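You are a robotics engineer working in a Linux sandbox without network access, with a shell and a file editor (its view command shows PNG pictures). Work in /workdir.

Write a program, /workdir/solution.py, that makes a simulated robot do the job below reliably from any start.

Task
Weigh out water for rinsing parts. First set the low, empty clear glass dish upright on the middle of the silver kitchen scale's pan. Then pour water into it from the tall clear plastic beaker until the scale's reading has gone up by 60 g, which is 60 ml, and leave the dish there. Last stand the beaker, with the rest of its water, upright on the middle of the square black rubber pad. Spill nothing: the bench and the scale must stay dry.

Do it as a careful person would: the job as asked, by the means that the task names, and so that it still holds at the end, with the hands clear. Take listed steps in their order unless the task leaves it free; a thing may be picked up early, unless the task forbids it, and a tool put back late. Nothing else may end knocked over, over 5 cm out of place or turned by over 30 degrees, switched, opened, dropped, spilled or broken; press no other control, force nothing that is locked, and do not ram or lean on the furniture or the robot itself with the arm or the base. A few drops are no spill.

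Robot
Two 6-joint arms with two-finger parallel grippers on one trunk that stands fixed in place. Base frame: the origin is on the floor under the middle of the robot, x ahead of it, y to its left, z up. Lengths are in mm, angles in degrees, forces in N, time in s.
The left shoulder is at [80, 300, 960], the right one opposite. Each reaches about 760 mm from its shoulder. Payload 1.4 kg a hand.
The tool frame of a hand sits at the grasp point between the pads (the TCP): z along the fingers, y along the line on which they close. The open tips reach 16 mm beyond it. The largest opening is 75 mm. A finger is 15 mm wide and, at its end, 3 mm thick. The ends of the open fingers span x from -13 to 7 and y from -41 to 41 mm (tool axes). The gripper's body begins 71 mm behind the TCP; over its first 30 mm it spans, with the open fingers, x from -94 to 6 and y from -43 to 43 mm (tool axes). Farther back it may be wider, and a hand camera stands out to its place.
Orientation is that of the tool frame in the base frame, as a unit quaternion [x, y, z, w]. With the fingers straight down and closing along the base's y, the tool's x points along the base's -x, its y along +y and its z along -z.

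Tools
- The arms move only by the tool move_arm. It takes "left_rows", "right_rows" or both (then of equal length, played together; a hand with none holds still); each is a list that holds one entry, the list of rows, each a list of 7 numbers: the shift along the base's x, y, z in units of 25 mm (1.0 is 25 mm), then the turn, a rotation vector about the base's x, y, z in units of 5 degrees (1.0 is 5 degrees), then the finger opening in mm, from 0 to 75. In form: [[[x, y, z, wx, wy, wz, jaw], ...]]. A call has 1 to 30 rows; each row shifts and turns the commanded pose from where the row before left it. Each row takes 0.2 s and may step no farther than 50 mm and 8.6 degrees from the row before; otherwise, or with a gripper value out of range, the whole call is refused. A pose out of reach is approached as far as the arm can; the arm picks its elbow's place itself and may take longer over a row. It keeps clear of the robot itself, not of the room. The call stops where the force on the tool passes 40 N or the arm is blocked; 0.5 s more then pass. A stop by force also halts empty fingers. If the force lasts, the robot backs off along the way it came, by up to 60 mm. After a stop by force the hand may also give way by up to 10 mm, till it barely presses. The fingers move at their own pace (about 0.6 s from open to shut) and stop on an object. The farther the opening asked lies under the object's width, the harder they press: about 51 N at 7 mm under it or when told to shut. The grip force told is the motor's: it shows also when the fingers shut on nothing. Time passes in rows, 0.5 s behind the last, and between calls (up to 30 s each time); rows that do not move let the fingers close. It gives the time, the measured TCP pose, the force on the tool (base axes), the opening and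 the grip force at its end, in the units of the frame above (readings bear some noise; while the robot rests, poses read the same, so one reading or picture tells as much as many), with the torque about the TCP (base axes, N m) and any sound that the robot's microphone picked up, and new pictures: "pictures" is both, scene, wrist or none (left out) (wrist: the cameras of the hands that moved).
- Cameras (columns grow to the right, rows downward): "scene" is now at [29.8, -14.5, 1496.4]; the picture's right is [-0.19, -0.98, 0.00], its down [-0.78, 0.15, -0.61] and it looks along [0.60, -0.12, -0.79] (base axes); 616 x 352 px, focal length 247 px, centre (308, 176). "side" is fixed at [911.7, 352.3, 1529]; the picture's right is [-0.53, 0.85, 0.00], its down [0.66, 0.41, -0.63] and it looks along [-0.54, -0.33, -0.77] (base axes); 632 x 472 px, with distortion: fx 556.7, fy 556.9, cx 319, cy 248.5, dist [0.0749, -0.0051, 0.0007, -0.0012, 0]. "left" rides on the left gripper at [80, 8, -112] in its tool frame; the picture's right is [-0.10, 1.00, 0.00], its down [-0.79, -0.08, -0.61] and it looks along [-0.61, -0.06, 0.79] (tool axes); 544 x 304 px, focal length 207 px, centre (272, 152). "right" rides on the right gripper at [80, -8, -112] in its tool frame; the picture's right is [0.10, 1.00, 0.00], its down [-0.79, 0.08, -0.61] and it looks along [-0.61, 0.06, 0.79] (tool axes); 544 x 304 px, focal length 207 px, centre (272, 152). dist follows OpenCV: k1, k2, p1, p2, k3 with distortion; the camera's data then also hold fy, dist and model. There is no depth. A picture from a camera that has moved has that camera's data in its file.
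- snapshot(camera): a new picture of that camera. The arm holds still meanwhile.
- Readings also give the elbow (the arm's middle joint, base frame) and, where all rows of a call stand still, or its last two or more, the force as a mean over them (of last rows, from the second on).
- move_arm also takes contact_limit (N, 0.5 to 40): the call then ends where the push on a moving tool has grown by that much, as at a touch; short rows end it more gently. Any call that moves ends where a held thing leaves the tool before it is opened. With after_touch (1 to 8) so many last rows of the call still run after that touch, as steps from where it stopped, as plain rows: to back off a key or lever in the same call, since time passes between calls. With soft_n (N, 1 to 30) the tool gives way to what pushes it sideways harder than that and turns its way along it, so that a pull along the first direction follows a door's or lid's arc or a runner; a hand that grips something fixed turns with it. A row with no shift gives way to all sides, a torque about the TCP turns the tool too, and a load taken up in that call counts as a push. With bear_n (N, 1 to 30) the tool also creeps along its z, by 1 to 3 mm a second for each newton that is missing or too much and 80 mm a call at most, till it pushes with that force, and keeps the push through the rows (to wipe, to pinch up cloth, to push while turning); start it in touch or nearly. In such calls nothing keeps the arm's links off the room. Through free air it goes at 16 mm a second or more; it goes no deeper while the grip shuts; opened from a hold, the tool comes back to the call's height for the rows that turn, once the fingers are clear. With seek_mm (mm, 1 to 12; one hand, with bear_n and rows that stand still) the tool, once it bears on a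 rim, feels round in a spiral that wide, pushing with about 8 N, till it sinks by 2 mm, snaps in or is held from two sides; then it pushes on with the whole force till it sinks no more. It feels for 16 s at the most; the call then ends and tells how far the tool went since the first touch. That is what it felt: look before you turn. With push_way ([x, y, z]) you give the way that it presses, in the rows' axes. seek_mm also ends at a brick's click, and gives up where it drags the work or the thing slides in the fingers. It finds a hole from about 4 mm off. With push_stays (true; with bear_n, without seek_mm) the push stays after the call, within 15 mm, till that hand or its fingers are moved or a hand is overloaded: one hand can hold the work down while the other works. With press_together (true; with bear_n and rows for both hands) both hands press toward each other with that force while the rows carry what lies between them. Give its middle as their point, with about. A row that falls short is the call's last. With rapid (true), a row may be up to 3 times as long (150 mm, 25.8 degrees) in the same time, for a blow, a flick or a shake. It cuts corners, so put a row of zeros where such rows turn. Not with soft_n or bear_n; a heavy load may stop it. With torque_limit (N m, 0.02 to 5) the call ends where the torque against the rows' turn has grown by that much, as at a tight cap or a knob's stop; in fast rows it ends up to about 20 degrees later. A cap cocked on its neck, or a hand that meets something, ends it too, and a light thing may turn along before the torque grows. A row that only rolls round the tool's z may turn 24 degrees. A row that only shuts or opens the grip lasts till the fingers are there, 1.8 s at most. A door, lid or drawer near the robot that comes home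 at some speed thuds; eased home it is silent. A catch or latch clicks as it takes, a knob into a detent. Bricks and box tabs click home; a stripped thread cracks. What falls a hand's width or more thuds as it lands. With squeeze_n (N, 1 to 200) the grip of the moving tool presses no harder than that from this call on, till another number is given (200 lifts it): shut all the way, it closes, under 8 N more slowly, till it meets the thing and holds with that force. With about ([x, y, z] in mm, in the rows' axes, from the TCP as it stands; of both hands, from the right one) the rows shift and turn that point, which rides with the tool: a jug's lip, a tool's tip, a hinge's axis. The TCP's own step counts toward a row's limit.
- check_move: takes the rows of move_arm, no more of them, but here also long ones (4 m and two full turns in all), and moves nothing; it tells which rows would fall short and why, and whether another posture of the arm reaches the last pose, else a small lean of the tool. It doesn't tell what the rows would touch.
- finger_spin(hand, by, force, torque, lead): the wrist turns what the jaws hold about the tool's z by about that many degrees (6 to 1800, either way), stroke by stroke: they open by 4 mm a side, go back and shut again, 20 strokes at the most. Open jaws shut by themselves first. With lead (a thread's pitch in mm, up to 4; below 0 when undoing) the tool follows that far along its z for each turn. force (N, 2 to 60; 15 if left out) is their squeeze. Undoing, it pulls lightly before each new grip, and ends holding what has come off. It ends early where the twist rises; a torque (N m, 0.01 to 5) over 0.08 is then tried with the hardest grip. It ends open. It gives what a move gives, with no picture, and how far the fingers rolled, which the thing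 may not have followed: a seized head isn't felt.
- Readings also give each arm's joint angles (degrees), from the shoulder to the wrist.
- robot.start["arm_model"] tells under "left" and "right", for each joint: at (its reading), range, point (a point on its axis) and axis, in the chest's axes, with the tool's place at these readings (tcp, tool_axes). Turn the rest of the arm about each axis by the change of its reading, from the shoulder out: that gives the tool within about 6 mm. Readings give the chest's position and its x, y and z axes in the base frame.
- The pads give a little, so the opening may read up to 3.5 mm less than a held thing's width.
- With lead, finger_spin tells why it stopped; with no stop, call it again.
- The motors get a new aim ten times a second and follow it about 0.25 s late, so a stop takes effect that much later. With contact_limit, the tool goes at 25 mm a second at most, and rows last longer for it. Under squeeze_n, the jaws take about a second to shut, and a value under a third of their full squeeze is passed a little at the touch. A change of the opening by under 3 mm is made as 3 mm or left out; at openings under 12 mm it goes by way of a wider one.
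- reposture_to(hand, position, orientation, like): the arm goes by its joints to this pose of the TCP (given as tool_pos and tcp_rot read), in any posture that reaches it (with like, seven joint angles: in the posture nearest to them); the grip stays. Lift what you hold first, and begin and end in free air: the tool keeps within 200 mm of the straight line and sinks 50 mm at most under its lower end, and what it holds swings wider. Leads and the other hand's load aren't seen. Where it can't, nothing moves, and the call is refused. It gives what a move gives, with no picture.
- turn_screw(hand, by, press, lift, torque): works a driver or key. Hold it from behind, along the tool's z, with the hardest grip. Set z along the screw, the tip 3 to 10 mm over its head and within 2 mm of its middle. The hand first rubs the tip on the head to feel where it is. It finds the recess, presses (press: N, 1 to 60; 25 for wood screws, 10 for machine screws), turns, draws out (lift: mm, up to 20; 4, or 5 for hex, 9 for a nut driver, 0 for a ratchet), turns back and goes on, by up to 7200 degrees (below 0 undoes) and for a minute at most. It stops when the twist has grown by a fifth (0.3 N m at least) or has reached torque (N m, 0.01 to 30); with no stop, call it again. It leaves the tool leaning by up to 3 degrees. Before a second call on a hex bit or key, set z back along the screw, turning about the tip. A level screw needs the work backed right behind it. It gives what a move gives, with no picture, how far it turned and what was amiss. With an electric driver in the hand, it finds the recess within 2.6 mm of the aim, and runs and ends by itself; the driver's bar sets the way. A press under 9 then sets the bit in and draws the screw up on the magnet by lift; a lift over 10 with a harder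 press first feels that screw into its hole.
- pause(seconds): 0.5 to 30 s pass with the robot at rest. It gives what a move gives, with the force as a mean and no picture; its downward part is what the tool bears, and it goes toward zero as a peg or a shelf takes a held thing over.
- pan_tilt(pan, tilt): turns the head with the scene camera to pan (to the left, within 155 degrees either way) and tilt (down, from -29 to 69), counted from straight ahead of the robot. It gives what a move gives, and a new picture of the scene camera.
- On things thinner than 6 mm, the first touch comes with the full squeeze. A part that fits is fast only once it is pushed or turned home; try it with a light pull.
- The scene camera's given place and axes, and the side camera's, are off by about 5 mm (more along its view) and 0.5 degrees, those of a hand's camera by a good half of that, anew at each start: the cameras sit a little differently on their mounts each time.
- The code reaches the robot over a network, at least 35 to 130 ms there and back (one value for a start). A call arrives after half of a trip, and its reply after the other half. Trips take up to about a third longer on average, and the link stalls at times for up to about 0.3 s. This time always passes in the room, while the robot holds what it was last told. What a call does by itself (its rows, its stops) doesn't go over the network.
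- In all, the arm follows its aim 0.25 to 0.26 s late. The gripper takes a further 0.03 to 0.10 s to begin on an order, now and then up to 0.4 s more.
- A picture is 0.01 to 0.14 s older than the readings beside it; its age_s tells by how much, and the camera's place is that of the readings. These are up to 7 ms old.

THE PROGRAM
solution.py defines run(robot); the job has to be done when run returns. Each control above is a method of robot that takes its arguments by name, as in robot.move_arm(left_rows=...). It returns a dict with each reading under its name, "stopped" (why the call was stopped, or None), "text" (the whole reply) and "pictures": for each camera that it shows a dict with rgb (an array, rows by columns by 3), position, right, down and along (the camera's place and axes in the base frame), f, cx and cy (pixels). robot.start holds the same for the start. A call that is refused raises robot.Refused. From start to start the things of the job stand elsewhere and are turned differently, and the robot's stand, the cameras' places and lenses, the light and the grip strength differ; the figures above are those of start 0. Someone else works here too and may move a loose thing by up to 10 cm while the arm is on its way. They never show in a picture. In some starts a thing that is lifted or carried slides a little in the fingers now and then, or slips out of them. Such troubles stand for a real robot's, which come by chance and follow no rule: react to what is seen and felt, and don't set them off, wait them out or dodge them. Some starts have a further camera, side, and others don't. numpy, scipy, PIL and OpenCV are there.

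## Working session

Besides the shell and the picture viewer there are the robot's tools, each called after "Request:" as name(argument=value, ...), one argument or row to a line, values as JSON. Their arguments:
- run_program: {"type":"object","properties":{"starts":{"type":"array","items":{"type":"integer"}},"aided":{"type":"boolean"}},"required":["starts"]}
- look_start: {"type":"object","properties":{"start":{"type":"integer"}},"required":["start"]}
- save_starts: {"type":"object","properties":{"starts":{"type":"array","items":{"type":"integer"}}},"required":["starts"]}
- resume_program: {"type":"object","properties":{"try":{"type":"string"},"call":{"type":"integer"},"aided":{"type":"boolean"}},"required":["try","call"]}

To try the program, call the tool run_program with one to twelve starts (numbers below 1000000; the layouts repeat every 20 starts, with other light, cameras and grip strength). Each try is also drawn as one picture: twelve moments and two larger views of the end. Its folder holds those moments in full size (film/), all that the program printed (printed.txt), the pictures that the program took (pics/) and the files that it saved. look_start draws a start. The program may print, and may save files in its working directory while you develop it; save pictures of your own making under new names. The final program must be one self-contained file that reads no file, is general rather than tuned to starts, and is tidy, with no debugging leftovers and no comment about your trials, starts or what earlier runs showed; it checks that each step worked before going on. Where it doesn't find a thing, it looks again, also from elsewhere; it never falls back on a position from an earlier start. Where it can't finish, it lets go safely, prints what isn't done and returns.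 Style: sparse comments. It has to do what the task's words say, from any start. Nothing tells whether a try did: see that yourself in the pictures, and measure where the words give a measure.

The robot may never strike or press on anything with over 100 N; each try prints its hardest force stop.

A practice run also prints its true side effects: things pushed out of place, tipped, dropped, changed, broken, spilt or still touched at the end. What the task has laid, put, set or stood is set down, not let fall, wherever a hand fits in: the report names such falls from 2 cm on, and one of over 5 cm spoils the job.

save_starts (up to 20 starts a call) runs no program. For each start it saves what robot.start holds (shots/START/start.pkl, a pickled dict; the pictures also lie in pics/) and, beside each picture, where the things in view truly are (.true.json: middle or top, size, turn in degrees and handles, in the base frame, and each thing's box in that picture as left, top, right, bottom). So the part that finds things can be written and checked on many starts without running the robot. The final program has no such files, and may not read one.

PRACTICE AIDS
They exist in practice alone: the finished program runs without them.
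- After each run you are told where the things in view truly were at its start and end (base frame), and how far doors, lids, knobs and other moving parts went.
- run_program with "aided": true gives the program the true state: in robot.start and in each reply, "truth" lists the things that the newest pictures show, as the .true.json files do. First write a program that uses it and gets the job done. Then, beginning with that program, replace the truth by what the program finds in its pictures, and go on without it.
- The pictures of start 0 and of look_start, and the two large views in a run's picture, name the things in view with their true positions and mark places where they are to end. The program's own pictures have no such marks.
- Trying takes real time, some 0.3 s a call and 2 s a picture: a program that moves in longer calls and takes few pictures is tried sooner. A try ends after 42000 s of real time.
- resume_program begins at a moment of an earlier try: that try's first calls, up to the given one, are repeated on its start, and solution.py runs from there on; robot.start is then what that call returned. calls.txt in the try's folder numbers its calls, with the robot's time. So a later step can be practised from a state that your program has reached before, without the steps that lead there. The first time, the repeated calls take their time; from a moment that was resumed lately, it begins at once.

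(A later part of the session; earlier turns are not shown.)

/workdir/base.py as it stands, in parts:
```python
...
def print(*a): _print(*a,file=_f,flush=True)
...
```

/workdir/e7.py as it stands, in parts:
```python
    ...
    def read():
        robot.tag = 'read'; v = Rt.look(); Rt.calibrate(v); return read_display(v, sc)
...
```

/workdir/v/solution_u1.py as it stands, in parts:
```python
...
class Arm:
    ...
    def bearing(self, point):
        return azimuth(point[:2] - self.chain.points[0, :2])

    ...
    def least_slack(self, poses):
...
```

```bash
cd /workdir && cat > e12.py <<'E'
import glob,pickle,numpy as np,final as F
old={}; exec(open('v/solution_u1.py').read(),old); new=vars(F)
st,_=pickle.load(open('runs/025_start215/log.pkl','rb'))
class R: start=st
for x in(588,638,688):
  for y in(80,130,180):
    o=[]
    for ns in(old,new):
        arm=ns['Job'](R()).left; dish=np.array([x,y,778.]); hold=ns['holds_for'](ns['BEAKER'])[0]
        s=[arm.least_slack([ns['pour_pose'](hold,dish,arm.bearing(dish)-d,t) for t in(0,50,85)]) for d in np.arange(10,31,5)]
        o.append((10+5*int(np.argmax(s)),np.round(s).astype(int).tolist()))
    print(x,y,o)
E
python e12.py
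```

```text
588 80 [(25, [30, 32, 34, 36, 32]), (25, [17, 18, 19, 20, 18])]
588 130 [(25, [33, 35, 37, 38, 35]), (25, [19, 20, 21, 21, 20])]
588 180 [(25, [35, 37, 39, 40, 37]), (25, [20, 21, 22, 22, 21])]
638 80 [(25, [20, 23, 25, 27, 23]), (25, [12, 13, 15, 16, 14])]
638 130 [(25, [23, 26, 29, 30, 27]), (25, [14, 15, 16, 17, 15])]
638 180 [(25, [26, 29, 31, 32, 29]), (25, [15, 16, 18, 18, 16])]
688 80 [(25, [-1, 7, 12, 15, 9]), (25, [-1, 6, 8, 9, 7])]
688 130 [(25, [8, 14, 17, 19, 15]), (25, [6, 9, 11, 12, 9])]
688 180 [(25, [13, 17, 20, 22, 18]), (25, [9, 11, 12, 13, 11])]
```

Request:
run_program(
  starts=[215,208,220,223,224,225,228,229,235,236],
  aided=true,
)

```text
start 215: the program ran to its end; ended at 224 s after 185 calls; force stops 0; side effects: none; picture: runs/026_start215/film.png
truly, at the start (base frame, mm): glass rinsing dish middle [673.0, -46.0, 790.0], turned -68.0 degrees; kitchen scale pan top [638.0, 130.0, 778.0], turned -90.0 degrees; plastic water beaker middle [536.0, -179.0, 808.0], turned -106.0 degrees; black rubber pad middle [510.0, -50.0, 760.0], turned 180.0 degrees; kitchen scale tare button middle [534.0, 75.0, 779.0], slid to -0.0 (shut 0.0, open 2.0); salmon soldering mat middle [525.0, -398.0, 761.0], turned 180.0 degrees; black memory chip middle [502.0, -454.0, 763.0], turned -149.0 degrees; square processor chip middle [480.0, -475.0, 763.0], turned -172.0 degrees
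truly, at the end (base frame, mm): glass rinsing dish middle [637.0, 130.0, 808.0], turned -87.0 degrees; kitchen scale pan top [638.0, 130.0, 778.0], turned -90.0 degrees; plastic water beaker middle [511.0, -50.0, 809.0], turned -98.0 degrees; black rubber pad middle [510.0, -50.0, 760.0], turned 180.0 degrees; kitchen scale tare button middle [534.0, 75.0, 779.0], slid to -0.0 (shut 0.0, open 2.0); kitchen scale middle [620.0, 130.0, 769.0], turned -90.0 degrees; square processor chip middle [480.0, -475.0, 763.0], turned -172.0 degrees; black memory chip middle [502.0, -454.0, 763.0], turned -149.0 degrees; salmon soldering mat middle [525.0, -398.0, 761.0], turned 180.0 degrees; blue repaired board middle [550.0, -460.0, 764.0], turned -168.0 degrees; cut shield lid middle [590.0, -450.0, 763.0], turned -103.0 degrees; yellow oil bottle cap middle [584.0, -618.0, 828.0], turned 180.0 degrees; red precision screwdriver middle [697.0, -425.0, 819.0], turned 180.0 degrees; blue precision screwdriver middle [697.0, -453.0, 819.0], turned 180.0 degrees; yellow precision screwdriver middle [697.0, -481.0, 819.0], turned 180.0 degrees; yellow oil bottle middle [584.0, -618.0, 786.0], turned 180.0 degrees
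truly, parts that move: kitchen scale tare button slides from 0 (shut) to 2 (open) mm: -0 at the start, -0 to -0 on the way, -0 at the end; soldering heat knob turns from 0 (shut) to 90 (open) degrees: 0 at the start, 0 to 0 on the way, 0 at the end; top bench drawer slides from 0 (shut) to 340 (open) mm: 0 at the start, 0 to 0 on the way, 0 at the end; desk fan speed dial turns from 0 (shut) to 120 (open) degrees: 0 at the start, 0 to 0 on the way, 0 at the end; shallow bench drawer slides from 0 (shut) to 340 (open) mm: 0 at the start, 0 to 0 on the way, 0 at the end; desk fan vanes turns from 0 (shut) to 180 (open) degrees: -0 at the start, -0 to -0 on the way, -0 at the end; middle bench drawer slides from 0 (shut) to 340 (open) mm: 0 at the start, 0 to 0 on the way, 0 at the end
Done: the reading went up by 62 g.

start 208: the program ran to its end; ended at 281 s after 227 calls; force stops 0; side effects: none; picture: runs/026_start208/film.png
truly, at the start (base frame, mm): glass rinsing dish middle [686.0, -64.0, 790.0], turned -82.0 degrees; kitchen scale pan top [638.0, 130.0, 778.0], turned -90.0 degrees; plastic water beaker middle [484.0, -195.0, 808.0], turned -97.0 degrees; black rubber pad middle [510.0, -50.0, 760.0], turned 180.0 degrees; steel parts dish middle [590.0, 370.0, 781.0], turned 180.0 degrees; kitchen scale tare button middle [534.0, 75.0, 779.0], slid to -0.0 (shut 0.0, open 2.0); kitchen scale middle [620.0, 130.0, 769.0], turned -90.0 degrees
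truly, at the end (base frame, mm): glass rinsing dish middle [639.0, 129.0, 808.0], turned -62.0 degrees; kitchen scale pan top [638.0, 130.0, 778.0], turned -90.0 degrees; plastic water beaker middle [509.0, -50.0, 809.0], turned -86.0 degrees; black rubber pad middle [510.0, -50.0, 760.0], turned 180.0 degrees; kitchen scale tare button middle [534.0, 75.0, 779.0], slid to -0.0 (shut 0.0, open 2.0); kitchen scale middle [620.0, 130.0, 769.0], turned -90.0 degrees; square processor chip middle [480.0, -475.0, 763.0], turned -172.0 degrees; salmon soldering mat middle [525.0, -398.0, 761.0], turned 180.0 degrees; blue repaired board middle [550.0, -460.0, 764.0], turned -168.0 degrees; cut shield lid middle [590.0, -450.0, 763.0], turned -103.0 degrees; yellow oil bottle cap middle [584.0, -618.0, 828.0], turned 180.0 degrees; red precision screwdriver middle [697.0, -425.0, 819.0], turned 180.0 degrees; blue precision screwdriver middle [697.0, -453.0, 819.0], turned 180.0 degrees; yellow precision screwdriver middle [697.0, -481.0, 819.0], turned 180.0 degrees; yellow oil bottle middle [584.0, -618.0, 786.0], turned 180.0 degrees; small shield plate middle [549.0, -624.0, 760.0], turned 180.0 degrees
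truly, parts that move: kitchen scale tare button slides from 0 (shut) to 2 (open) mm: -0 at the start, -0 to -0 on the way, -0 at the end; soldering heat knob turns from 0 (shut) to 90 (open) degrees: 0 at the start, 0 to 0 on the way, 0 at the end; curing start key slides from 0 (shut) to 2 (open) mm: -0 at the start, -0 to -0 on the way, -0 at the end; curing box drawer slides from 0 (shut) to 100 (open) mm: 0 at the start, 0 to 0 on the way, 0 at the end; top bench drawer slides from 0 (shut) to 340 (open) mm: 0 at the start, 0 to 0 on the way, 0 at the end; desk fan speed dial turns from 0 (shut) to 120 (open) degrees: 0 at the start, 0 to 0 on the way, 0 at the end; desk fan vanes turns from 0 (shut) to 180 (open) degrees: -0 at the start, -0 to -0 on the way, -0 at the end; shallow bench drawer slides from 0 (shut) to 340 (open) mm: 0 at the start, 0 to 0 on the way, 0 at the end
Looking again, since the scale or the pad has moved.
Done: the reading went up by 62 g.

start 220: the program ran to its end; ended at 236 s after 194 calls; force stops 0; side effects: none; picture: runs/026_start220/film.png
truly, at the start (base frame, mm): glass rinsing dish middle [640.0, -80.0, 790.0], turned -1.0 degrees; kitchen scale pan top [638.0, 80.0, 778.0], turned -90.0 degrees; plastic water beaker middle [496.0, -227.0, 808.0], turned 3.0 degrees; black rubber pad middle [510.0, -100.0, 760.0], turned 180.0 degrees; steel parts dish middle [590.0, 320.0, 781.0], turned 180.0 degrees; salmon soldering mat middle [525.0, -448.0, 761.0], turned 180.0 degrees; kitchen scale tare button middle [534.0, 25.0, 779.0], slid to -0.0 (shut 0.0, open 2.0); black memory chip middle [502.0, -504.0, 763.0], turned -149.0 degrees; square processor chip middle [480.0, -525.0, 763.0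], turned -172.0 degrees; masking tape middle [570.0, 550.0, 772.0], turned 180.0 degrees
truly, at the end (base frame, mm): glass rinsing dish middle [642.0, 75.0, 808.0], turned 27.0 degrees; kitchen scale pan top [638.0, 80.0, 778.0], turned -90.0 degrees; plastic water beaker middle [516.0, -104.0, 809.0], turned 11.0 degrees; black rubber pad middle [510.0, -100.0, 760.0], turned 180.0 degrees; kitchen scale tare button middle [534.0, 25.0, 779.0], slid to -0.0 (shut 0.0, open 2.0); kitchen scale middle [620.0, 80.0, 769.0], turned -90.0 degrees; square processor chip middle [480.0, -525.0, 763.0], turned -172.0 degrees; salmon soldering mat middle [525.0, -448.0, 761.0], turned 180.0 degrees; black memory chip middle [502.0, -504.0, 763.0], turned -149.0 degrees; blue repaired board middle [550.0, -510.0, 764.0], turned -168.0 degrees; cut shield lid middle [590.0, -500.0, 763.0], turned -103.0 degrees; steel parts dish middle [590.0, 320.0, 781.0], turned 180.0 degrees; red precision screwdriver middle [697.0, -475.0, 819.0], turned 180.0 degrees; top bench drawer middle [629.0, 121.0, 646.0], slid to 0.0 (shut 0.0, open 340.0); blue precision screwdriver middle [697.0, -503.0, 819.0], turned 180.0 degrees; yellow oil bottle cap middle [584.0, -668.0, 828.0], turned 180.0 degrees
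truly, parts that move: kitchen scale tare button slides from 0 (shut) to 2 (open) mm: -0 at the start, -0 to -0 on the way, -0 at the end; top bench drawer slides from 0 (shut) to 340 (open) mm: 0 at the start, 0 to 0 on the way, 0 at the end; soldering heat knob turns from 0 (shut) to 90 (open) degrees: 0 at the start, 0 to 0 on the way, 0 at the end; desk fan speed dial turns from 0 (shut) to 120 (open) degrees: 0 at the start, 0 to 0 on the way, 0 at the end; middle bench drawer slides from 0 (shut) to 340 (open) mm: 0 at the start, 0 to 0 on the way, 0 at the end; desk fan vanes turns from 0 (shut) to 180 (open) degrees: -0 at the start, -0 to -0 on the way, -0 at the end; shallow bench drawer slides from 0 (shut) to 340 (open) mm: 0 at the start, 0 to 0 on the way, 0 at the end
Done: the reading went up by 59 g.

start 223: the program ran to its end; ended at 476 s after 288 calls; force stops 0; side effects: none; picture: runs/026_start223/film.png
truly, at the start (base frame, mm): glass rinsing dish middle [675.0, -37.0, 790.0], turned 72.0 degrees; kitchen scale pan top [638.0, 130.0, 778.0], turned -90.0 degrees; plastic water beaker middle [483.0, -185.0, 808.0], turned -21.0 degrees; black rubber pad middle [510.0, -50.0, 760.0], turned 180.0 degrees; steel parts dish middle [590.0, 370.0, 781.0], turned 180.0 degrees; kitchen scale tare button middle [534.0, 75.0, 779.0], slid to -0.0 (shut 0.0, open 2.0); salmon soldering mat middle [525.0, -398.0, 761.0], turned 180.0 degrees; kitchen scale middle [620.0, 130.0, 769.0], turned -90.0 degrees; square processor chip middle [480.0, -475.0, 763.0], turned -172.0 degrees
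truly, at the end (base frame, mm): glass rinsing dish middle [638.0, 128.0, 808.0], turned 85.0 degrees; kitchen scale pan top [638.0, 130.0, 778.0], turned -90.0 degrees; plastic water beaker middle [537.0, 271.0, 808.0], turned 66.0 degrees; black rubber pad middle [510.0, -50.0, 760.0], turned 180.0 degrees; square processor chip middle [480.0, -475.0, 763.0], turned -172.0 degrees; salmon soldering mat middle [525.0, -398.0, 761.0], turned 180.0 degrees; blue repaired board middle [550.0, -460.0, 764.0], turned -168.0 degrees; steel parts dish middle [590.0, 370.0, 781.0], turned 180.0 degrees; cut shield lid middle [590.0, -450.0, 763.0], turned -103.0 degrees; yellow oil bottle cap middle [584.0, -618.0, 828.0], turned 180.0 degrees; red precision screwdriver middle [697.0, -425.0, 819.0], turned 180.0 degrees; blue precision screwdriver middle [697.0, -453.0, 819.0], turned 180.0 degrees; masking tape middle [570.0, 600.0, 772.0], turned 180.0 degrees; yellow precision screwdriver middle [697.0, -481.0, 819.0], turned 180.0 degrees; yellow oil bottle middle [584.0, -618.0, 786.0], turned 180.0 degrees; small shield plate middle [549.0, -624.0, 760.0], turned 180.0 degrees
truly, parts that move: kitchen scale tare button slides from 0 (shut) to 2 (open) mm: -0 at the start, -0 to -0 on the way, -0 at the end; soldering heat knob turns from 0 (shut) to 90 (open) degrees: 0 at the start, 0 to 0 on the way, 0 at the end; top bench drawer slides from 0 (shut) to 340 (open) mm: 0 at the start, 0 to 0 on the way, 0 at the end; desk fan speed dial turns from 0 (shut) to 120 (open) degrees: 0 at the start, 0 to 0 on the way, 0 at the end; desk fan vanes turns from 0 (shut) to 180 (open) degrees: -0 at the start, -0 to -0 on the way, -0 at the end; shallow bench drawer slides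 from 0 (shut) to 340 (open) mm: 0 at the start, 0 to 0 on the way, 0 at the end; middle bench drawer slides from 0 (shut) to 340 (open) mm: 0 at the start, 0 to 0 on the way, 0 at the end
Looking again, since the left arm stopped: stopped in row 5 (left hand): the held thing left the tool; the commanded pose is now the measured one.
Looking again, since the scale's display can't be read.
Looking again, since the scale or the pad has moved.
Looking again, since the scale or the pad has moved.
Looking again, since the scale or the pad has moved.
Looking again, since the scale or the pad has moved.
Looking again, since the scale or the pad has moved.
Looking again, since the scale or the pad has moved.
Looking again, since the scale or the pad has moved.
Looking again, since the scale or the pad has moved.
Giving up, since too many things went wrong.
Not done: the dish is not on the middle of the pan; 0 g are poured instead of 60 g; the beaker is not on the middle of the pad.

start 224: the program ran to its end; ended at 276 s after 218 calls; force stops 0; side effects: none; picture: runs/026_start224/film.png
truly, at the start (base frame, mm): glass rinsing dish middle [640.0, -92.0, 790.0], turned -20.0 degrees; kitchen scale pan top [588.0, 80.0, 778.0], turned -90.0 degrees; plastic water beaker middle [416.0, -242.0, 808.0], turned 104.0 degrees; black rubber pad middle [460.0, -100.0, 760.0], turned 180.0 degrees; steel parts dish middle [540.0, 320.0, 781.0], turned 180.0 degrees; kitchen scale tare button middle [484.0, 25.0, 779.0], slid to -0.0 (shut 0.0, open 2.0); masking tape middle [520.0, 550.0, 772.0], turned 180.0 degrees; kitchen scale middle [570.0, 80.0, 769.0], turned -90.0 degrees; salmon soldering mat middle [475.0, -448.0, 761.0], turned 180.0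 degrees
truly, at the end (base frame, mm): glass rinsing dish middle [587.0, 81.0, 808.0], turned -6.0 degrees; kitchen scale pan top [588.0, 80.0, 778.0], turned -90.0 degrees; plastic water beaker middle [458.0, -99.0, 809.0], turned 123.0 degrees; black rubber pad middle [460.0, -100.0, 760.0], turned 180.0 degrees; kitchen scale tare button middle [484.0, 25.0, 779.0], slid to -0.0 (shut 0.0, open 2.0); kitchen scale middle [570.0, 80.0, 769.0], turned -90.0 degrees; salmon soldering mat middle [475.0, -448.0, 761.0], turned 180.0 degrees; black memory chip middle [452.0, -504.0, 763.0], turned -149.0 degrees; square processor chip middle [430.0, -525.0, 763.0], turned -172.0 degrees; blue repaired board middle [500.0, -510.0, 764.0], turned -168.0 degrees; cut shield lid middle [540.0, -500.0, 763.0], turned -103.0 degrees; red precision screwdriver middle [647.0, -475.0, 819.0], turned 180.0 degrees; blue precision screwdriver middle [647.0, -503.0, 819.0], turned 180.0 degrees; yellow precision screwdriver middle [647.0, -531.0, 819.0], turned 180.0 degrees; yellow oil bottle cap middle [534.0, -668.0, 828.0], turned 180.0 degrees; black driver stand middle [645.0, -500.0, 781.0], turned 180.0 degrees
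truly, parts that move: kitchen scale tare button slides from 0 (shut) to 2 (open) mm: -0 at the start, -0 to -0 on the way, -0 at the end; soldering heat knob turns from 0 (shut) to 90 (open) degrees: 0 at the start, 0 to 0 on the way, 0 at the end; top bench drawer slides from 0 (shut) to 340 (open) mm: 0 at the start, 0 to 0 on the way, 0 at the end; desk fan speed dial turns from 0 (shut) to 120 (open) degrees: 0 at the start, 0 to 0 on the way, 0 at the end; middle bench drawer slides from 0 (shut) to 340 (open) mm: 0 at the start, 0 to 0 on the way, 0 at the end; desk fan vanes turns from 0 (shut) to 180 (open) degrees: -0 at the start, -0 to -0 on the way, -0 at the end; shallow bench drawer slides from 0 (shut) to 340 (open) mm: 0 at the start, 0 to 0 on the way, 0 at the end
Looking again, since the left arm stopped: stopped in row 5 (left hand): the held thing left the tool; the commanded pose is now the measured one.
Done: the reading went up by 62 g.

start 225: the program ran to its end; ended at 222 s after 182 calls; force stops 0; side effects: none; picture: runs/026_start225/film.png
truly, at the start (base frame, mm): glass rinsing dish middle [677.0, -53.0, 790.0], turned -97.0 degrees; kitchen scale pan top [638.0, 130.0, 778.0], turned -90.0 degrees; plastic water beaker middle [575.0, -199.0, 808.0], turned -85.0 degrees; black rubber pad middle [498.0, -52.0, 760.0], turned -179.0 degrees; kitchen scale tare button middle [534.0, 75.0, 779.0], slid to -0.0 (shut 0.0, open 2.0); salmon soldering mat middle [525.0, -398.0, 761.0], turned 180.0 degrees; kitchen scale middle [620.0, 130.0, 769.0], turned -90.0 degrees
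truly, at the end (base frame, mm): glass rinsing dish middle [637.0, 130.0, 808.0], turned -118.0 degrees; kitchen scale pan top [638.0, 130.0, 778.0], turned -90.0 degrees; plastic water beaker middle [504.0, -55.0, 809.0], turned -88.0 degrees; black rubber pad middle [498.0, -52.0, 760.0], turned -179.0 degrees; kitchen scale tare button middle [534.0, 75.0, 779.0], slid to -0.0 (shut 0.0, open 2.0); kitchen scale middle [620.0, 130.0, 769.0], turned -90.0 degrees; square processor chip middle [480.0, -475.0, 763.0], turned -172.0 degrees; salmon soldering mat middle [525.0, -398.0, 761.0], turned 180.0 degrees; blue repaired board middle [550.0, -460.0, 764.0], turned -168.0 degrees; cut shield lid middle [590.0, -450.0, 763.0], turned -103.0 degrees; yellow oil bottle cap middle [584.0, -618.0, 828.0], turned 180.0 degrees; red precision screwdriver middle [697.0, -425.0, 819.0], turned 180.0 degrees; blue precision screwdriver middle [697.0, -453.0, 819.0], turned 180.0 degrees; yellow oil bottle middle [584.0, -618.0, 786.0], turned 180.0 degrees; yellow precision screwdriver middle [697.0, -481.0, 819.0], turned 180.0 degrees; small shield plate middle [549.0, -624.0, 760.0], turned 180.0 degrees
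truly, parts that move: kitchen scale tare button slides from 0 (shut) to 2 (open) mm: -0 at the start, -0 to -0 on the way, -0 at the end; soldering heat knob turns from 0 (shut) to 90 (open) degrees: 0 at the start, 0 to 0 on the way, 0 at the end; top bench drawer slides from 0 (shut) to 340 (open) mm: 0 at the start, 0 to 0 on the way, 0 at the end; desk fan speed dial turns from 0 (shut) to 120 (open) degrees: 0 at the start, 0 to 0 on the way, 0 at the end; desk fan vanes turns from 0 (shut) to 180 (open) degrees: -0 at the start, -0 to -0 on the way, -0 at the end; shallow bench drawer slides from 0 (shut) to 340 (open) mm: 0 at the start, 0 to 0 on the way, 0 at the end; middle bench drawer slides from 0 (shut) to 340 (open) mm: 0 at the start, 0 to 0 on the way, 0 at the end
Done: the reading went up by 61 g.

start 228: the program ran to its end; ended at 228 s after 188 calls; force stops 0; side effects: none; picture: runs/026_start228/film.png
truly, at the start (base frame, mm): glass rinsing dish middle [686.0, -64.0, 790.0], turned -82.0 degrees; kitchen scale pan top [638.0, 130.0, 778.0], turned -90.0 degrees; plastic water beaker middle [484.0, -195.0, 808.0], turned -97.0 degrees; black rubber pad middle [510.0, -50.0, 760.0], turned 180.0 degrees; square processor chip middle [480.0, -475.0, 763.0], turned -172.0 degrees; black memory chip middle [502.0, -454.0, 763.0], turned -149.0 degrees; steel parts dish middle [590.0, 370.0, 781.0], turned 180.0 degrees; patterned cloth scrap middle [399.0, -720.0, 760.0], its own corners [[475.0, -706.0, 760.0], [364.0, -651.0, 760.0], [323.0, -734.0, 760.0], [435.0, -788.0, 760.0]], 100% lying open; salmon soldering mat middle [525.0, -398.0, 761.0], turned 180.0 degrees; black computer mouse middle [423.0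, -724.0, 777.0], turned 158.0 degrees; phone screen middle [116.0, -750.0, 767.0], turned to -0.0 degrees (shut 0.0, open 115.0); blue repaired board middle [550.0, -460.0, 764.0], turned -168.0 degrees; left mouse button middle [451.0, -721.0, 781.0], slid to -0.0 (shut 0.0, open 1.0); black smartphone middle [116.0, -750.0, 763.0], turned 172.0 degrees; kitchen scale tare button middle [534.0, 75.0, 779.0], slid to -0.0 (shut 0.0, open 2.0); right mouse button middle [440.0, -749.0, 780.0], slid to -0.0 (shut 0.0, open 1.0)
truly, at the end (base frame, mm): glass rinsing dish middle [631.0, 127.0, 808.0], turned -60.0 degrees; kitchen scale pan top [638.0, 130.0, 778.0], turned -90.0 degrees; plastic water beaker middle [517.0, -55.0, 809.0], turned -89.0 degrees; black rubber pad middle [510.0, -50.0, 760.0], turned 180.0 degrees; kitchen scale tare button middle [534.0, 75.0, 779.0], slid to -0.0 (shut 0.0, open 2.0); kitchen scale middle [620.0, 130.0, 769.0], turned -90.0 degrees; square processor chip middle [480.0, -475.0, 763.0], turned -172.0 degrees; black memory chip middle [502.0, -454.0, 763.0], turned -149.0 degrees; salmon soldering mat middle [525.0, -398.0, 761.0], turned 180.0 degrees; blue repaired board middle [550.0, -460.0, 764.0], turned -168.0 degrees; cut shield lid middle [590.0, -450.0, 763.0], turned -103.0 degrees; yellow oil bottle cap middle [584.0, -618.0, 828.0], turned 180.0 degrees; red precision screwdriver middle [697.0, -425.0, 819.0], turned 180.0 degrees; blue precision screwdriver middle [697.0, -453.0, 819.0], turned 180.0 degrees; yellow precision screwdriver middle [697.0, -481.0, 819.0], turned 180.0 degrees; yellow oil bottle middle [584.0, -618.0, 786.0], turned 180.0 degrees
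truly, parts that move: phone screen turns from 0 (shut) to 115 (open) degrees: -0 at the start, -0 to -0 on the way, -0 at the end; left mouse button slides from 0 (shut) to 1 (open) mm: -0 at the start, -0 to -0 on the way, -0 at the end; kitchen scale tare button slides from 0 (shut) to 2 (open) mm: -0 at the start, -0 to -0 on the way, -0 at the end; right mouse button slides from 0 (shut) to 1 (open) mm: -0 at the start, -0 to -0 on the way, -0 at the end; soldering heat knob turns from 0 (shut) to 90 (open) degrees: 0 at the start, 0 to 0 on the way, 0 at the end; top bench drawer slides from 0 (shut) to 340 (open) mm: 0 at the start, 0 to 0 on the way, 0 at the end; curing start key slides from 0 (shut) to 2 (open) mm: -0 at the start, -0 to -0 on the way, -0 at the end; curing box drawer slides from 0 (shut) to 100 (open) mm: 0 at the start, 0 to 0 on the way, 0 at the end
Done: the reading went up by 60 g.

start 229: the program ran to its end; ended at 255 s after 216 calls; force stops 0; side effects: none; picture: runs/026_start229/film.png
truly, at the start (base frame, mm): glass rinsing dish middle [675.0, -31.0, 790.0], turned -103.0 degrees; kitchen scale pan top [638.0, 130.0, 778.0], turned -90.0 degrees; plastic water beaker middle [528.0, -217.0, 808.0], turned 18.0 degrees; black rubber pad middle [510.0, -50.0, 760.0], turned 180.0 degrees; steel parts dish middle [590.0, 370.0, 781.0], turned 180.0 degrees; kitchen scale tare button middle [534.0, 75.0, 779.0], slid to -0.0 (shut 0.0, open 2.0); kitchen scale middle [620.0, 130.0, 769.0], turned -90.0 degrees; top bench drawer middle [629.0, 171.0, 646.0], slid to 0.0 (shut 0.0, open 340.0); masking tape middle [570.0, 600.0, 772.0], turned 180.0 degrees; salmon soldering mat middle [525.0, -398.0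, 761.0], turned 180.0 degrees
truly, at the end (base frame, mm): glass rinsing dish middle [635.0, 132.0, 808.0], turned -122.0 degrees; kitchen scale pan top [638.0, 130.0, 778.0], turned -90.0 degrees; plastic water beaker middle [514.0, -49.0, 809.0], turned 39.0 degrees; black rubber pad middle [510.0, -50.0, 760.0], turned 180.0 degrees; kitchen scale tare button middle [534.0, 75.0, 779.0], slid to -0.0 (shut 0.0, open 2.0); kitchen scale middle [620.0, 130.0, 769.0], turned -90.0 degrees; square processor chip middle [480.0, -475.0, 763.0], turned -172.0 degrees; salmon soldering mat middle [525.0, -398.0, 761.0], turned 180.0 degrees; blue repaired board middle [550.0, -460.0, 764.0], turned -168.0 degrees; cut shield lid middle [590.0, -450.0, 763.0], turned -103.0 degrees; yellow oil bottle cap middle [584.0, -618.0, 828.0], turned 180.0 degrees; red precision screwdriver middle [697.0, -425.0, 819.0], turned 180.0 degrees; blue precision screwdriver middle [697.0, -453.0, 819.0], turned 180.0 degrees; yellow oil bottle middle [584.0, -618.0, 786.0], turned 180.0 degrees; yellow precision screwdriver middle [697.0, -481.0, 819.0], turned 180.0 degrees; small shield plate middle [549.0, -624.0, 760.0], turned 180.0 degrees
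truly, parts that move: kitchen scale tare button slides from 0 (shut) to 2 (open) mm: -0 at the start, -0 to -0 on the way, -0 at the end; top bench drawer slides from 0 (shut) to 340 (open) mm: 0 at the start, 0 to 0 on the way, 0 at the end; soldering heat knob turns from 0 (shut) to 90 (open) degrees: 0 at the start, 0 to 0 on the way, 0 at the end; desk fan speed dial turns from 0 (shut) to 120 (open) degrees: 0 at the start, 0 to 0 on the way, 0 at the end; desk fan vanes turns from 0 (shut) to 180 (open) degrees: -0 at the start, -0 to -0 on the way, -0 at the end; shallow bench drawer slides from 0 (shut) to 340 (open) mm: 0 at the start, 0 to 0 on the way, 0 at the end; middle bench drawer slides from 0 (shut) to 340 (open) mm: 0 at the start, 0 to 0 on the way, 0 at the end
Done: the reading went up by 62 g.

start 235: the program ran to its end; ended at 219 s after 176 calls; force stops 0; side effects: none; picture: runs/026_start235/film.png
truly, at the start (base frame, mm): glass rinsing dish middle [673.0, -46.0, 790.0], turned -68.0 degrees; kitchen scale pan top [638.0, 130.0, 778.0], turned -90.0 degrees; plastic water beaker middle [536.0, -179.0, 808.0], turned -106.0 degrees; black rubber pad middle [510.0, -50.0, 760.0], turned 180.0 degrees; kitchen scale tare button middle [534.0, 75.0, 779.0], slid to -0.0 (shut 0.0, open 2.0)
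truly, at the end (base frame, mm): glass rinsing dish middle [639.0, 131.0, 808.0], turned -92.0 degrees; kitchen scale pan top [638.0, 130.0, 778.0], turned -90.0 degrees; plastic water beaker middle [511.0, -50.0, 809.0], turned -97.0 degrees; black rubber pad middle [510.0, -50.0, 760.0], turned 180.0 degrees; kitchen scale tare button middle [534.0, 75.0, 779.0], slid to -0.0 (shut 0.0, open 2.0); kitchen scale middle [620.0, 130.0, 769.0], turned -90.0 degrees; salmon soldering mat middle [525.0, -398.0, 761.0], turned 180.0 degrees; blue repaired board middle [550.0, -460.0, 764.0], turned -168.0 degrees; yellow oil bottle cap middle [584.0, -618.0, 828.0], turned 180.0 degrees; red precision screwdriver middle [697.0, -425.0, 819.0], turned 180.0 degrees; blue precision screwdriver middle [697.0, -453.0, 819.0], turned 180.0 degrees; yellow precision screwdriver middle [697.0, -481.0, 819.0], turned 180.0 degrees; yellow oil bottle middle [584.0, -618.0, 786.0], turned 180.0 degrees; blue soldering iron middle [805.0, 48.0, 794.0], turned 180.0 degrees; top bench drawer middle [629.0, 171.0, 646.0], slid to 0.0 (shut 0.0, open 340.0); black driver stand middle [695.0, -450.0, 781.0], turned 180.0 degrees
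truly, parts that move: kitchen scale tare button slides from 0 (shut) to 2 (open) mm: -0 at the start, -0 to -0 on the way, -0 at the end; soldering heat knob turns from 0 (shut) to 90 (open) degrees: 0 at the start, 0 to 0 on the way, 0 at the end; top bench drawer slides from 0 (shut) to 340 (open) mm: 0 at the start, 0 to 0 on the way, 0 at the end; left mouse button slides from 0 (shut) to 1 (open) mm: -0 at the start, -0 to -0 on the way, -0 at the end; desk fan speed dial turns from 0 (shut) to 120 (open) degrees: 0 at the start, 0 to 0 on the way, 0 at the end; desk fan vanes turns from 0 (shut) to 180 (open) degrees: -0 at the start, -0 to -0 on the way, -0 at the end; shallow bench drawer slides from 0 (shut) to 340 (open) mm: 0 at the start, 0 to 0 on the way, 0 at the end; middle bench drawer slides from 0 (shut) to 340 (open) mm: 0 at the start, 0 to 0 on the way, 0 at the end
Done: the reading went up by 59 g.

start 236: the program ran to its end; ended at 227 s after 190 calls; force stops 0; side effects: none; picture: runs/026_start236/film.png
truly, at the start (base frame, mm): glass rinsing dish middle [648.0, -158.0, 790.0], turned 7.0 degrees; kitchen scale pan top [638.0, 130.0, 778.0], turned -90.0 degrees; plastic water beaker middle [496.0, -189.0, 808.0], turned 28.0 degrees; black rubber pad middle [508.0, -62.0, 760.0], turned 3.0 degrees; kitchen scale tare button middle [534.0, 75.0, 779.0], slid to -0.0 (shut 0.0, open 2.0); salmon soldering mat middle [525.0, -398.0, 761.0], turned 180.0 degrees; black memory chip middle [502.0, -454.0, 763.0], turned -149.0 degrees; square processor chip middle [480.0, -475.0, 763.0], turned -172.0 degrees
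truly, at the end (base frame, mm): glass rinsing dish middle [633.0, 136.0, 808.0], turned 60.0 degrees; kitchen scale pan top [638.0, 130.0, 778.0], turned -90.0 degrees; plastic water beaker middle [509.0, -59.0, 809.0], turned 38.0 degrees; black rubber pad middle [508.0, -62.0, 760.0], turned 3.0 degrees; kitchen scale tare button middle [534.0, 75.0, 779.0], slid to -0.0 (shut 0.0, open 2.0); kitchen scale middle [620.0, 130.0, 769.0], turned -90.0 degrees; square processor chip middle [480.0, -475.0, 763.0], turned -172.0 degrees; black memory chip middle [502.0, -454.0, 763.0], turned -149.0 degrees; salmon soldering mat middle [525.0, -398.0, 761.0], turned 180.0 degrees; blue repaired board middle [550.0, -460.0, 764.0], turned -168.0 degrees; cut shield lid middle [590.0, -450.0, 763.0], turned -103.0 degrees; yellow oil bottle cap middle [584.0, -618.0, 828.0], turned 180.0 degrees; red precision screwdriver middle [697.0, -425.0, 819.0], turned 180.0 degrees; blue precision screwdriver middle [697.0, -453.0, 819.0], turned 180.0 degrees; yellow precision screwdriver middle [697.0, -481.0, 819.0], turned 180.0 degrees; yellow oil bottle middle [584.0, -618.0, 786.0], turned 180.0 degrees
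truly, parts that move: kitchen scale tare button slides from 0 (shut) to 2 (open) mm: -0 at the start, -0 to -0 on the way, -0 at the end; soldering heat knob turns from 0 (shut) to 90 (open) degrees: 0 at the start, 0 to 0 on the way, 0 at the end; curing start key slides from 0 (shut) to 2 (open) mm: -0 at the start, -0 to -0 on the way, -0 at the end; shallow bench drawer slides from 0 (shut) to 340 (open) mm: 0 at the start, 0 to 0 on the way, 0 at the end; top bench drawer slides from 0 (shut) to 340 (open) mm: 0 at the start, 0 to 0 on the way, 0 at the end; desk fan speed dial turns from 0 (shut) to 120 (open) degrees: 0 at the start, 0 to 0 on the way, 0 at the end; middle bench drawer slides from 0 (shut) to 340 (open) mm: 0 at the start, 0 to 0 on the way, 0 at the end; desk fan vanes turns from 0 (shut) to 180 (open) degrees: -0 at the start, -0 to -0 on the way, -0 at the end
Done: the reading went up by 61 g.
```

```bash
cd /workdir && python sm.py runs/026_start223 runs/026_start208 && grep -v '^   !' runs/026_start223/dbg.txt | cut -c1-150 | sed -n 1,70p
```

```text
== 026_start223 | take dish l 13.4; TROUBLE 34 the left arm stopped: the held thing left the tool; ERR dish sure@49 [-11.2  -1.    0. ]; take dish l 13.6; HELDERR@64 [ 9.2 -1.9  6.4]; OFF BY dish [-2. -2.5 0. ]; take beaker l 14.0; HELDERR@108 [-13.2   1.3  -0.1]; HELDERR@110 [-14.5   5.   -0.8]; HELDERR@114 [-13.3   2.6   2. ]; TROUBLE 158 the scale's display can't be read; aside [654.5 237.7 797. -40.3]; HELDERR@164 [-11.1   5.6  -4.1]; HELDERR@167 [-11.6   0.3   1.5]; HELDERR@170 [-13.1  -3.    0.2]; TROUBLE 189 the scale or the pad has moved; TROUBLE 203 the scale or the pad has moved; TROUBLE 217 the scale or the pad has moved; TROUBLE 231 the scale or the pad has moved; TROUBLE 245 the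 scale or the pad has moved; TROUBLE 259 the scale or the pad has moved; TROUBLE 273 the scale or the pad has moved; TROUBLE 287 the scale or the pad has moved; UNDONE ['the dish is not on the middle of the pan', '0 g are poured instead of 60 g', 'the beaker is not on th | pulses  | min {'sure': 0.74, 'spot': 0.51, 'held': 0.3}
== 026_start208 | take dish r 10.2; TROUBLE 35 the scale or the pad has moved; aside [634.5 124.6 795. 18.4]; take dish l 14.0; OFF BY dish [ 1. -0.5 0. ]; take beaker l 14.0; OFF BY beaker [-0. 1.5 0. ]; OFF BY dish [ 1.5 -2.5 0. ]; OFF BY beaker [0. 0.5 0. ]; UNDONE [] | pulses 0 0 7 36 51 58 62 62 | min {'sure': 0.73, 'spot': 0.45, 'held': 0.37}
beaker 14 sure 0.74 [ 477. -174.  760.] err [-10.5  -1.5  -0.5] tilt 0
dish 16 sure 0.81 [670. -26. 760.] err [-9.3 -1.3  0. ] tilt 0
take dish left 13.4 [ 0.  43.5 52. ] 56 2
dish 19 spot 0.73 [683.8 -21.3 760. ] err [4.7 3.2 0. ] tilt 0
dish 22 spot 0.70 [689.5 -24.3 760. ] err [10.7 -0.3  0. ] tilt 0
dish 26 spot 0.71 [682.1 -22.8 760. ] err [2.2 2.2 0. ] tilt 0
dish 31 spot 0.66 [683.6 -23.5 760. ] err [4.2 0.7 0. ] tilt 0
dish 33 held 0.68 0 [-2.  41.5 55. ] w 4.8 off [ 1.1 -0.5  3.5] [685.  -20.4 762.2] err [1.9 2.5 2.2] tilt 0
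TROUBLE 34 the left arm stopped: stopped in row 5 (left hand): the held thing left the tool; the commanded pose is now the measured one
beaker 47 sure 0.74 [ 478. -175.  760.] err [-9.4 -2.3 -0.5] tilt 0
dish 49 sure 0.80 [673.5 -65.5 760. ] err [-11.2  -1.    0. ] tilt 0
take dish left 13.6 [ 0.  43.5 52. ] 61 -13
dish 52 spot 0.69 [687.4 -61.  760. ] err [2.8 3.5 0. ] tilt 0
dish 55 spot 0.60 [691.4 -59.5 760. ] err [6.8 5.  0. ] tilt 0
dish 57 spot 0.60 [691.4 -61.5 760. ] err [6.8 3.  0. ] tilt 0
dish 59 spot 0.64 [689.9 -66.5 760. ] err [ 5.3 -2.   0. ] tilt 0
dish 61 held 0.66 0 [ 0.  43.5 51. ] w 7.2 off [ 0.2 -3.2 -0.2] [691.6 -64.8 761. ] err [ 8.  -2.3  1. ] tilt 0
dish 64 held 0.67 0 [ 0.  43.5 51. ] w 7.2 off [-1.3  2.9 -2.5] [689.9 -58.5 793.4] err [ 9.2 -1.9  6.4] tilt 1
dish 67 held 0.67 0 [ 2.  41.5 51. ] w 7.2 off [-0.7  0.  -1.2] [664.7  42.9 794.6] err [ 2.1 -1.6  0.6] tilt 0
dish 69 held 0.60 0 [ 2.  42.5 50. ] w 7.2 off [0.7 0.  0.2] [643.1 141.5 797.2] err [0.5 0.9 1.2] tilt 1
dish 75 held 0.67 0 [ 6.  39.5 52. ] w 7.2 off [-2.2 -0.5 -3.4] [637.4 146.  784.7] err [-3.1  2.3 -2.3] tilt 1
dish 82 spot 0.70 [640.5 140.2 778. ] err [-2.  -0.5  0. ] tilt 0
OFF BY dish [-2.  -2.5  0. ]
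take beaker left 14.0 [ 0.  0. 53.] 62 -49
beaker 84 spot 0.59 [ 492.6 -177.6  760. ] err [ 5.1 -5.3 -0.5] tilt 0
beaker 87 spot 0.54 [ 493.1 -180.   760. ] err [ 6.6 -8.3 -0.5] tilt 0
beaker 90 spot 0.51 [ 491.3 -178.7  760. ] err [ 5.1 -7.3 -0.5] tilt 0
beaker 92 spot 0.64 [ 492.3 -180.2  760. ] err [ 6.1 -8.8 -0.5] tilt 0
beaker 94 held 0.51 0 [ 0. -1. 54.] w 61.2 off [-0.1 -0.7 -0.4] [ 491.5 -178.   758.3] err [ 5.6 -6.8 -2.2] tilt 0
beaker 97 held 0.44 0 [-2.  0. 52.] w 61.2 off [ 2.4  2.1 -0.7] [ 494.5 -177.4  797.3] err [ 9.6 -6.1  1.8] tilt 0
beaker 99 held 0.43 0 [-2. -1. 54.] w 60.8 off [1.7 3.  0.5] [486.2 -78.9 794.1] err [ 8.6 -6.9 -0.4] tilt 1
beaker 101 held 0.47 0 [ 0.  3. 52.] w 60.8 off [0.3 2.  1.4] [469.6  13.1 799.5] err [-0.3 -7.2  0. ] tilt 1
beaker 103 held 0.42 0 [-2.  3. 52.] w 60.8 off [-0.5  0.8  2.6] [473.2 104.8 798.5] err [-2.3 -7.7  1. ] tilt 2
beaker 106 held 0.43 0 [ 0.  0. 50.] w 60.8 off [ 0.8 -1.3  2.7] [468.7 199.8 801.4] err [-6.7 -6.5  2.9] tilt 2
beaker 108 held 0.38 0 [ 4.  2. 53.] w 60.8 off [ 2.  -0.6  0.4] [560.2 216.6 793.4] err [-13.2   1.3  -0.1] tilt 7
beaker 110 held 0.36 0 [ 2.  4. 51.] w 60.8 off [2.1 0.2 0.3] [657.3 233.8 798.7] err [-14.5   5.   -0.8] tilt 6
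beaker 114 held 0.41 0 [ 4.  1. 53.] w 60.8 off [-1.9 -2.4 -8.1] [649.8 225.4 811.5] err [-13.3   2.6   2. ] tilt 26
dish 114 spot 0.58 [629.6 140.8 778. ] err [-9.5 -2.   0. ] tilt 0
TROUBLE 158 the scale's display can't be read
aside [654.5 237.7 797.  -40.3]
beaker 164 held 0.30 0 [ 0. -1. 56.] w 60.8 off [-1.5 -1.1 -1.8] [656.9 235.6 791.4] err [-11.1   5.6  -4.1] tilt 9
beaker 167 held 0.44 0 [-6. -1. 61.] w 61.2 off [1.  1.2 2. ] [525.4 285.2 793. ] err [-11.6   0.3   1.5] tilt 8
beaker 170 held 0.47 0 [-6. -1. 61.] w 61.2 off [-0.1 -0.  -0.3] [519.9 280.  771.7] err [-13.1  -3.    0.2] tilt 8
beaker 187 sure 0.79 [531.5 282.  760. ] err [-6.5 -3.8 -0.5] tilt 0
TROUBLE 189 the scale or the pad has moved
beaker 201 sure 0.79 [532.  282.5 760. ] err [-5.9 -3.6 -0.5] tilt 0
TROUBLE 203 the scale or the pad has moved
beaker 215 sure 0.79 [532.  282.5 760. ] err [-6.1 -3.7 -0.5] tilt 0
TROUBLE 217 the scale or the pad has moved
beaker 229 sure 0.80 [531.5 282.5 760. ] err [-6.3 -4.1 -0.5] tilt 0
TROUBLE 231 the scale or the pad has moved
beaker 243 sure 0.80 [532.5 282.5 760. ] err [-5.7 -3.9 -0.5] tilt 0
TROUBLE 245 the scale or the pad has moved
beaker 257 sure 0.79 [532.5 282.5 760. ] err [-5.7 -3.6 -0.5] tilt 0
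TROUBLE 259 the scale or the pad has moved
beaker 271 sure 0.80 [532.  282.5 760. ] err [-6.1 -3.9 -0.5] tilt 0
TROUBLE 273 the scale or the pad has moved
beaker 285 sure 0.79 [532.  282.5 760. ] err [-6.1 -4.2 -0.5] tilt 0
TROUBLE 287 the scale or the pad has moved
UNDONE ['the dish is not on the middle of the pan', '0 g are poured instead of 60 g', 'the beaker is not on the middle of the pad']
```

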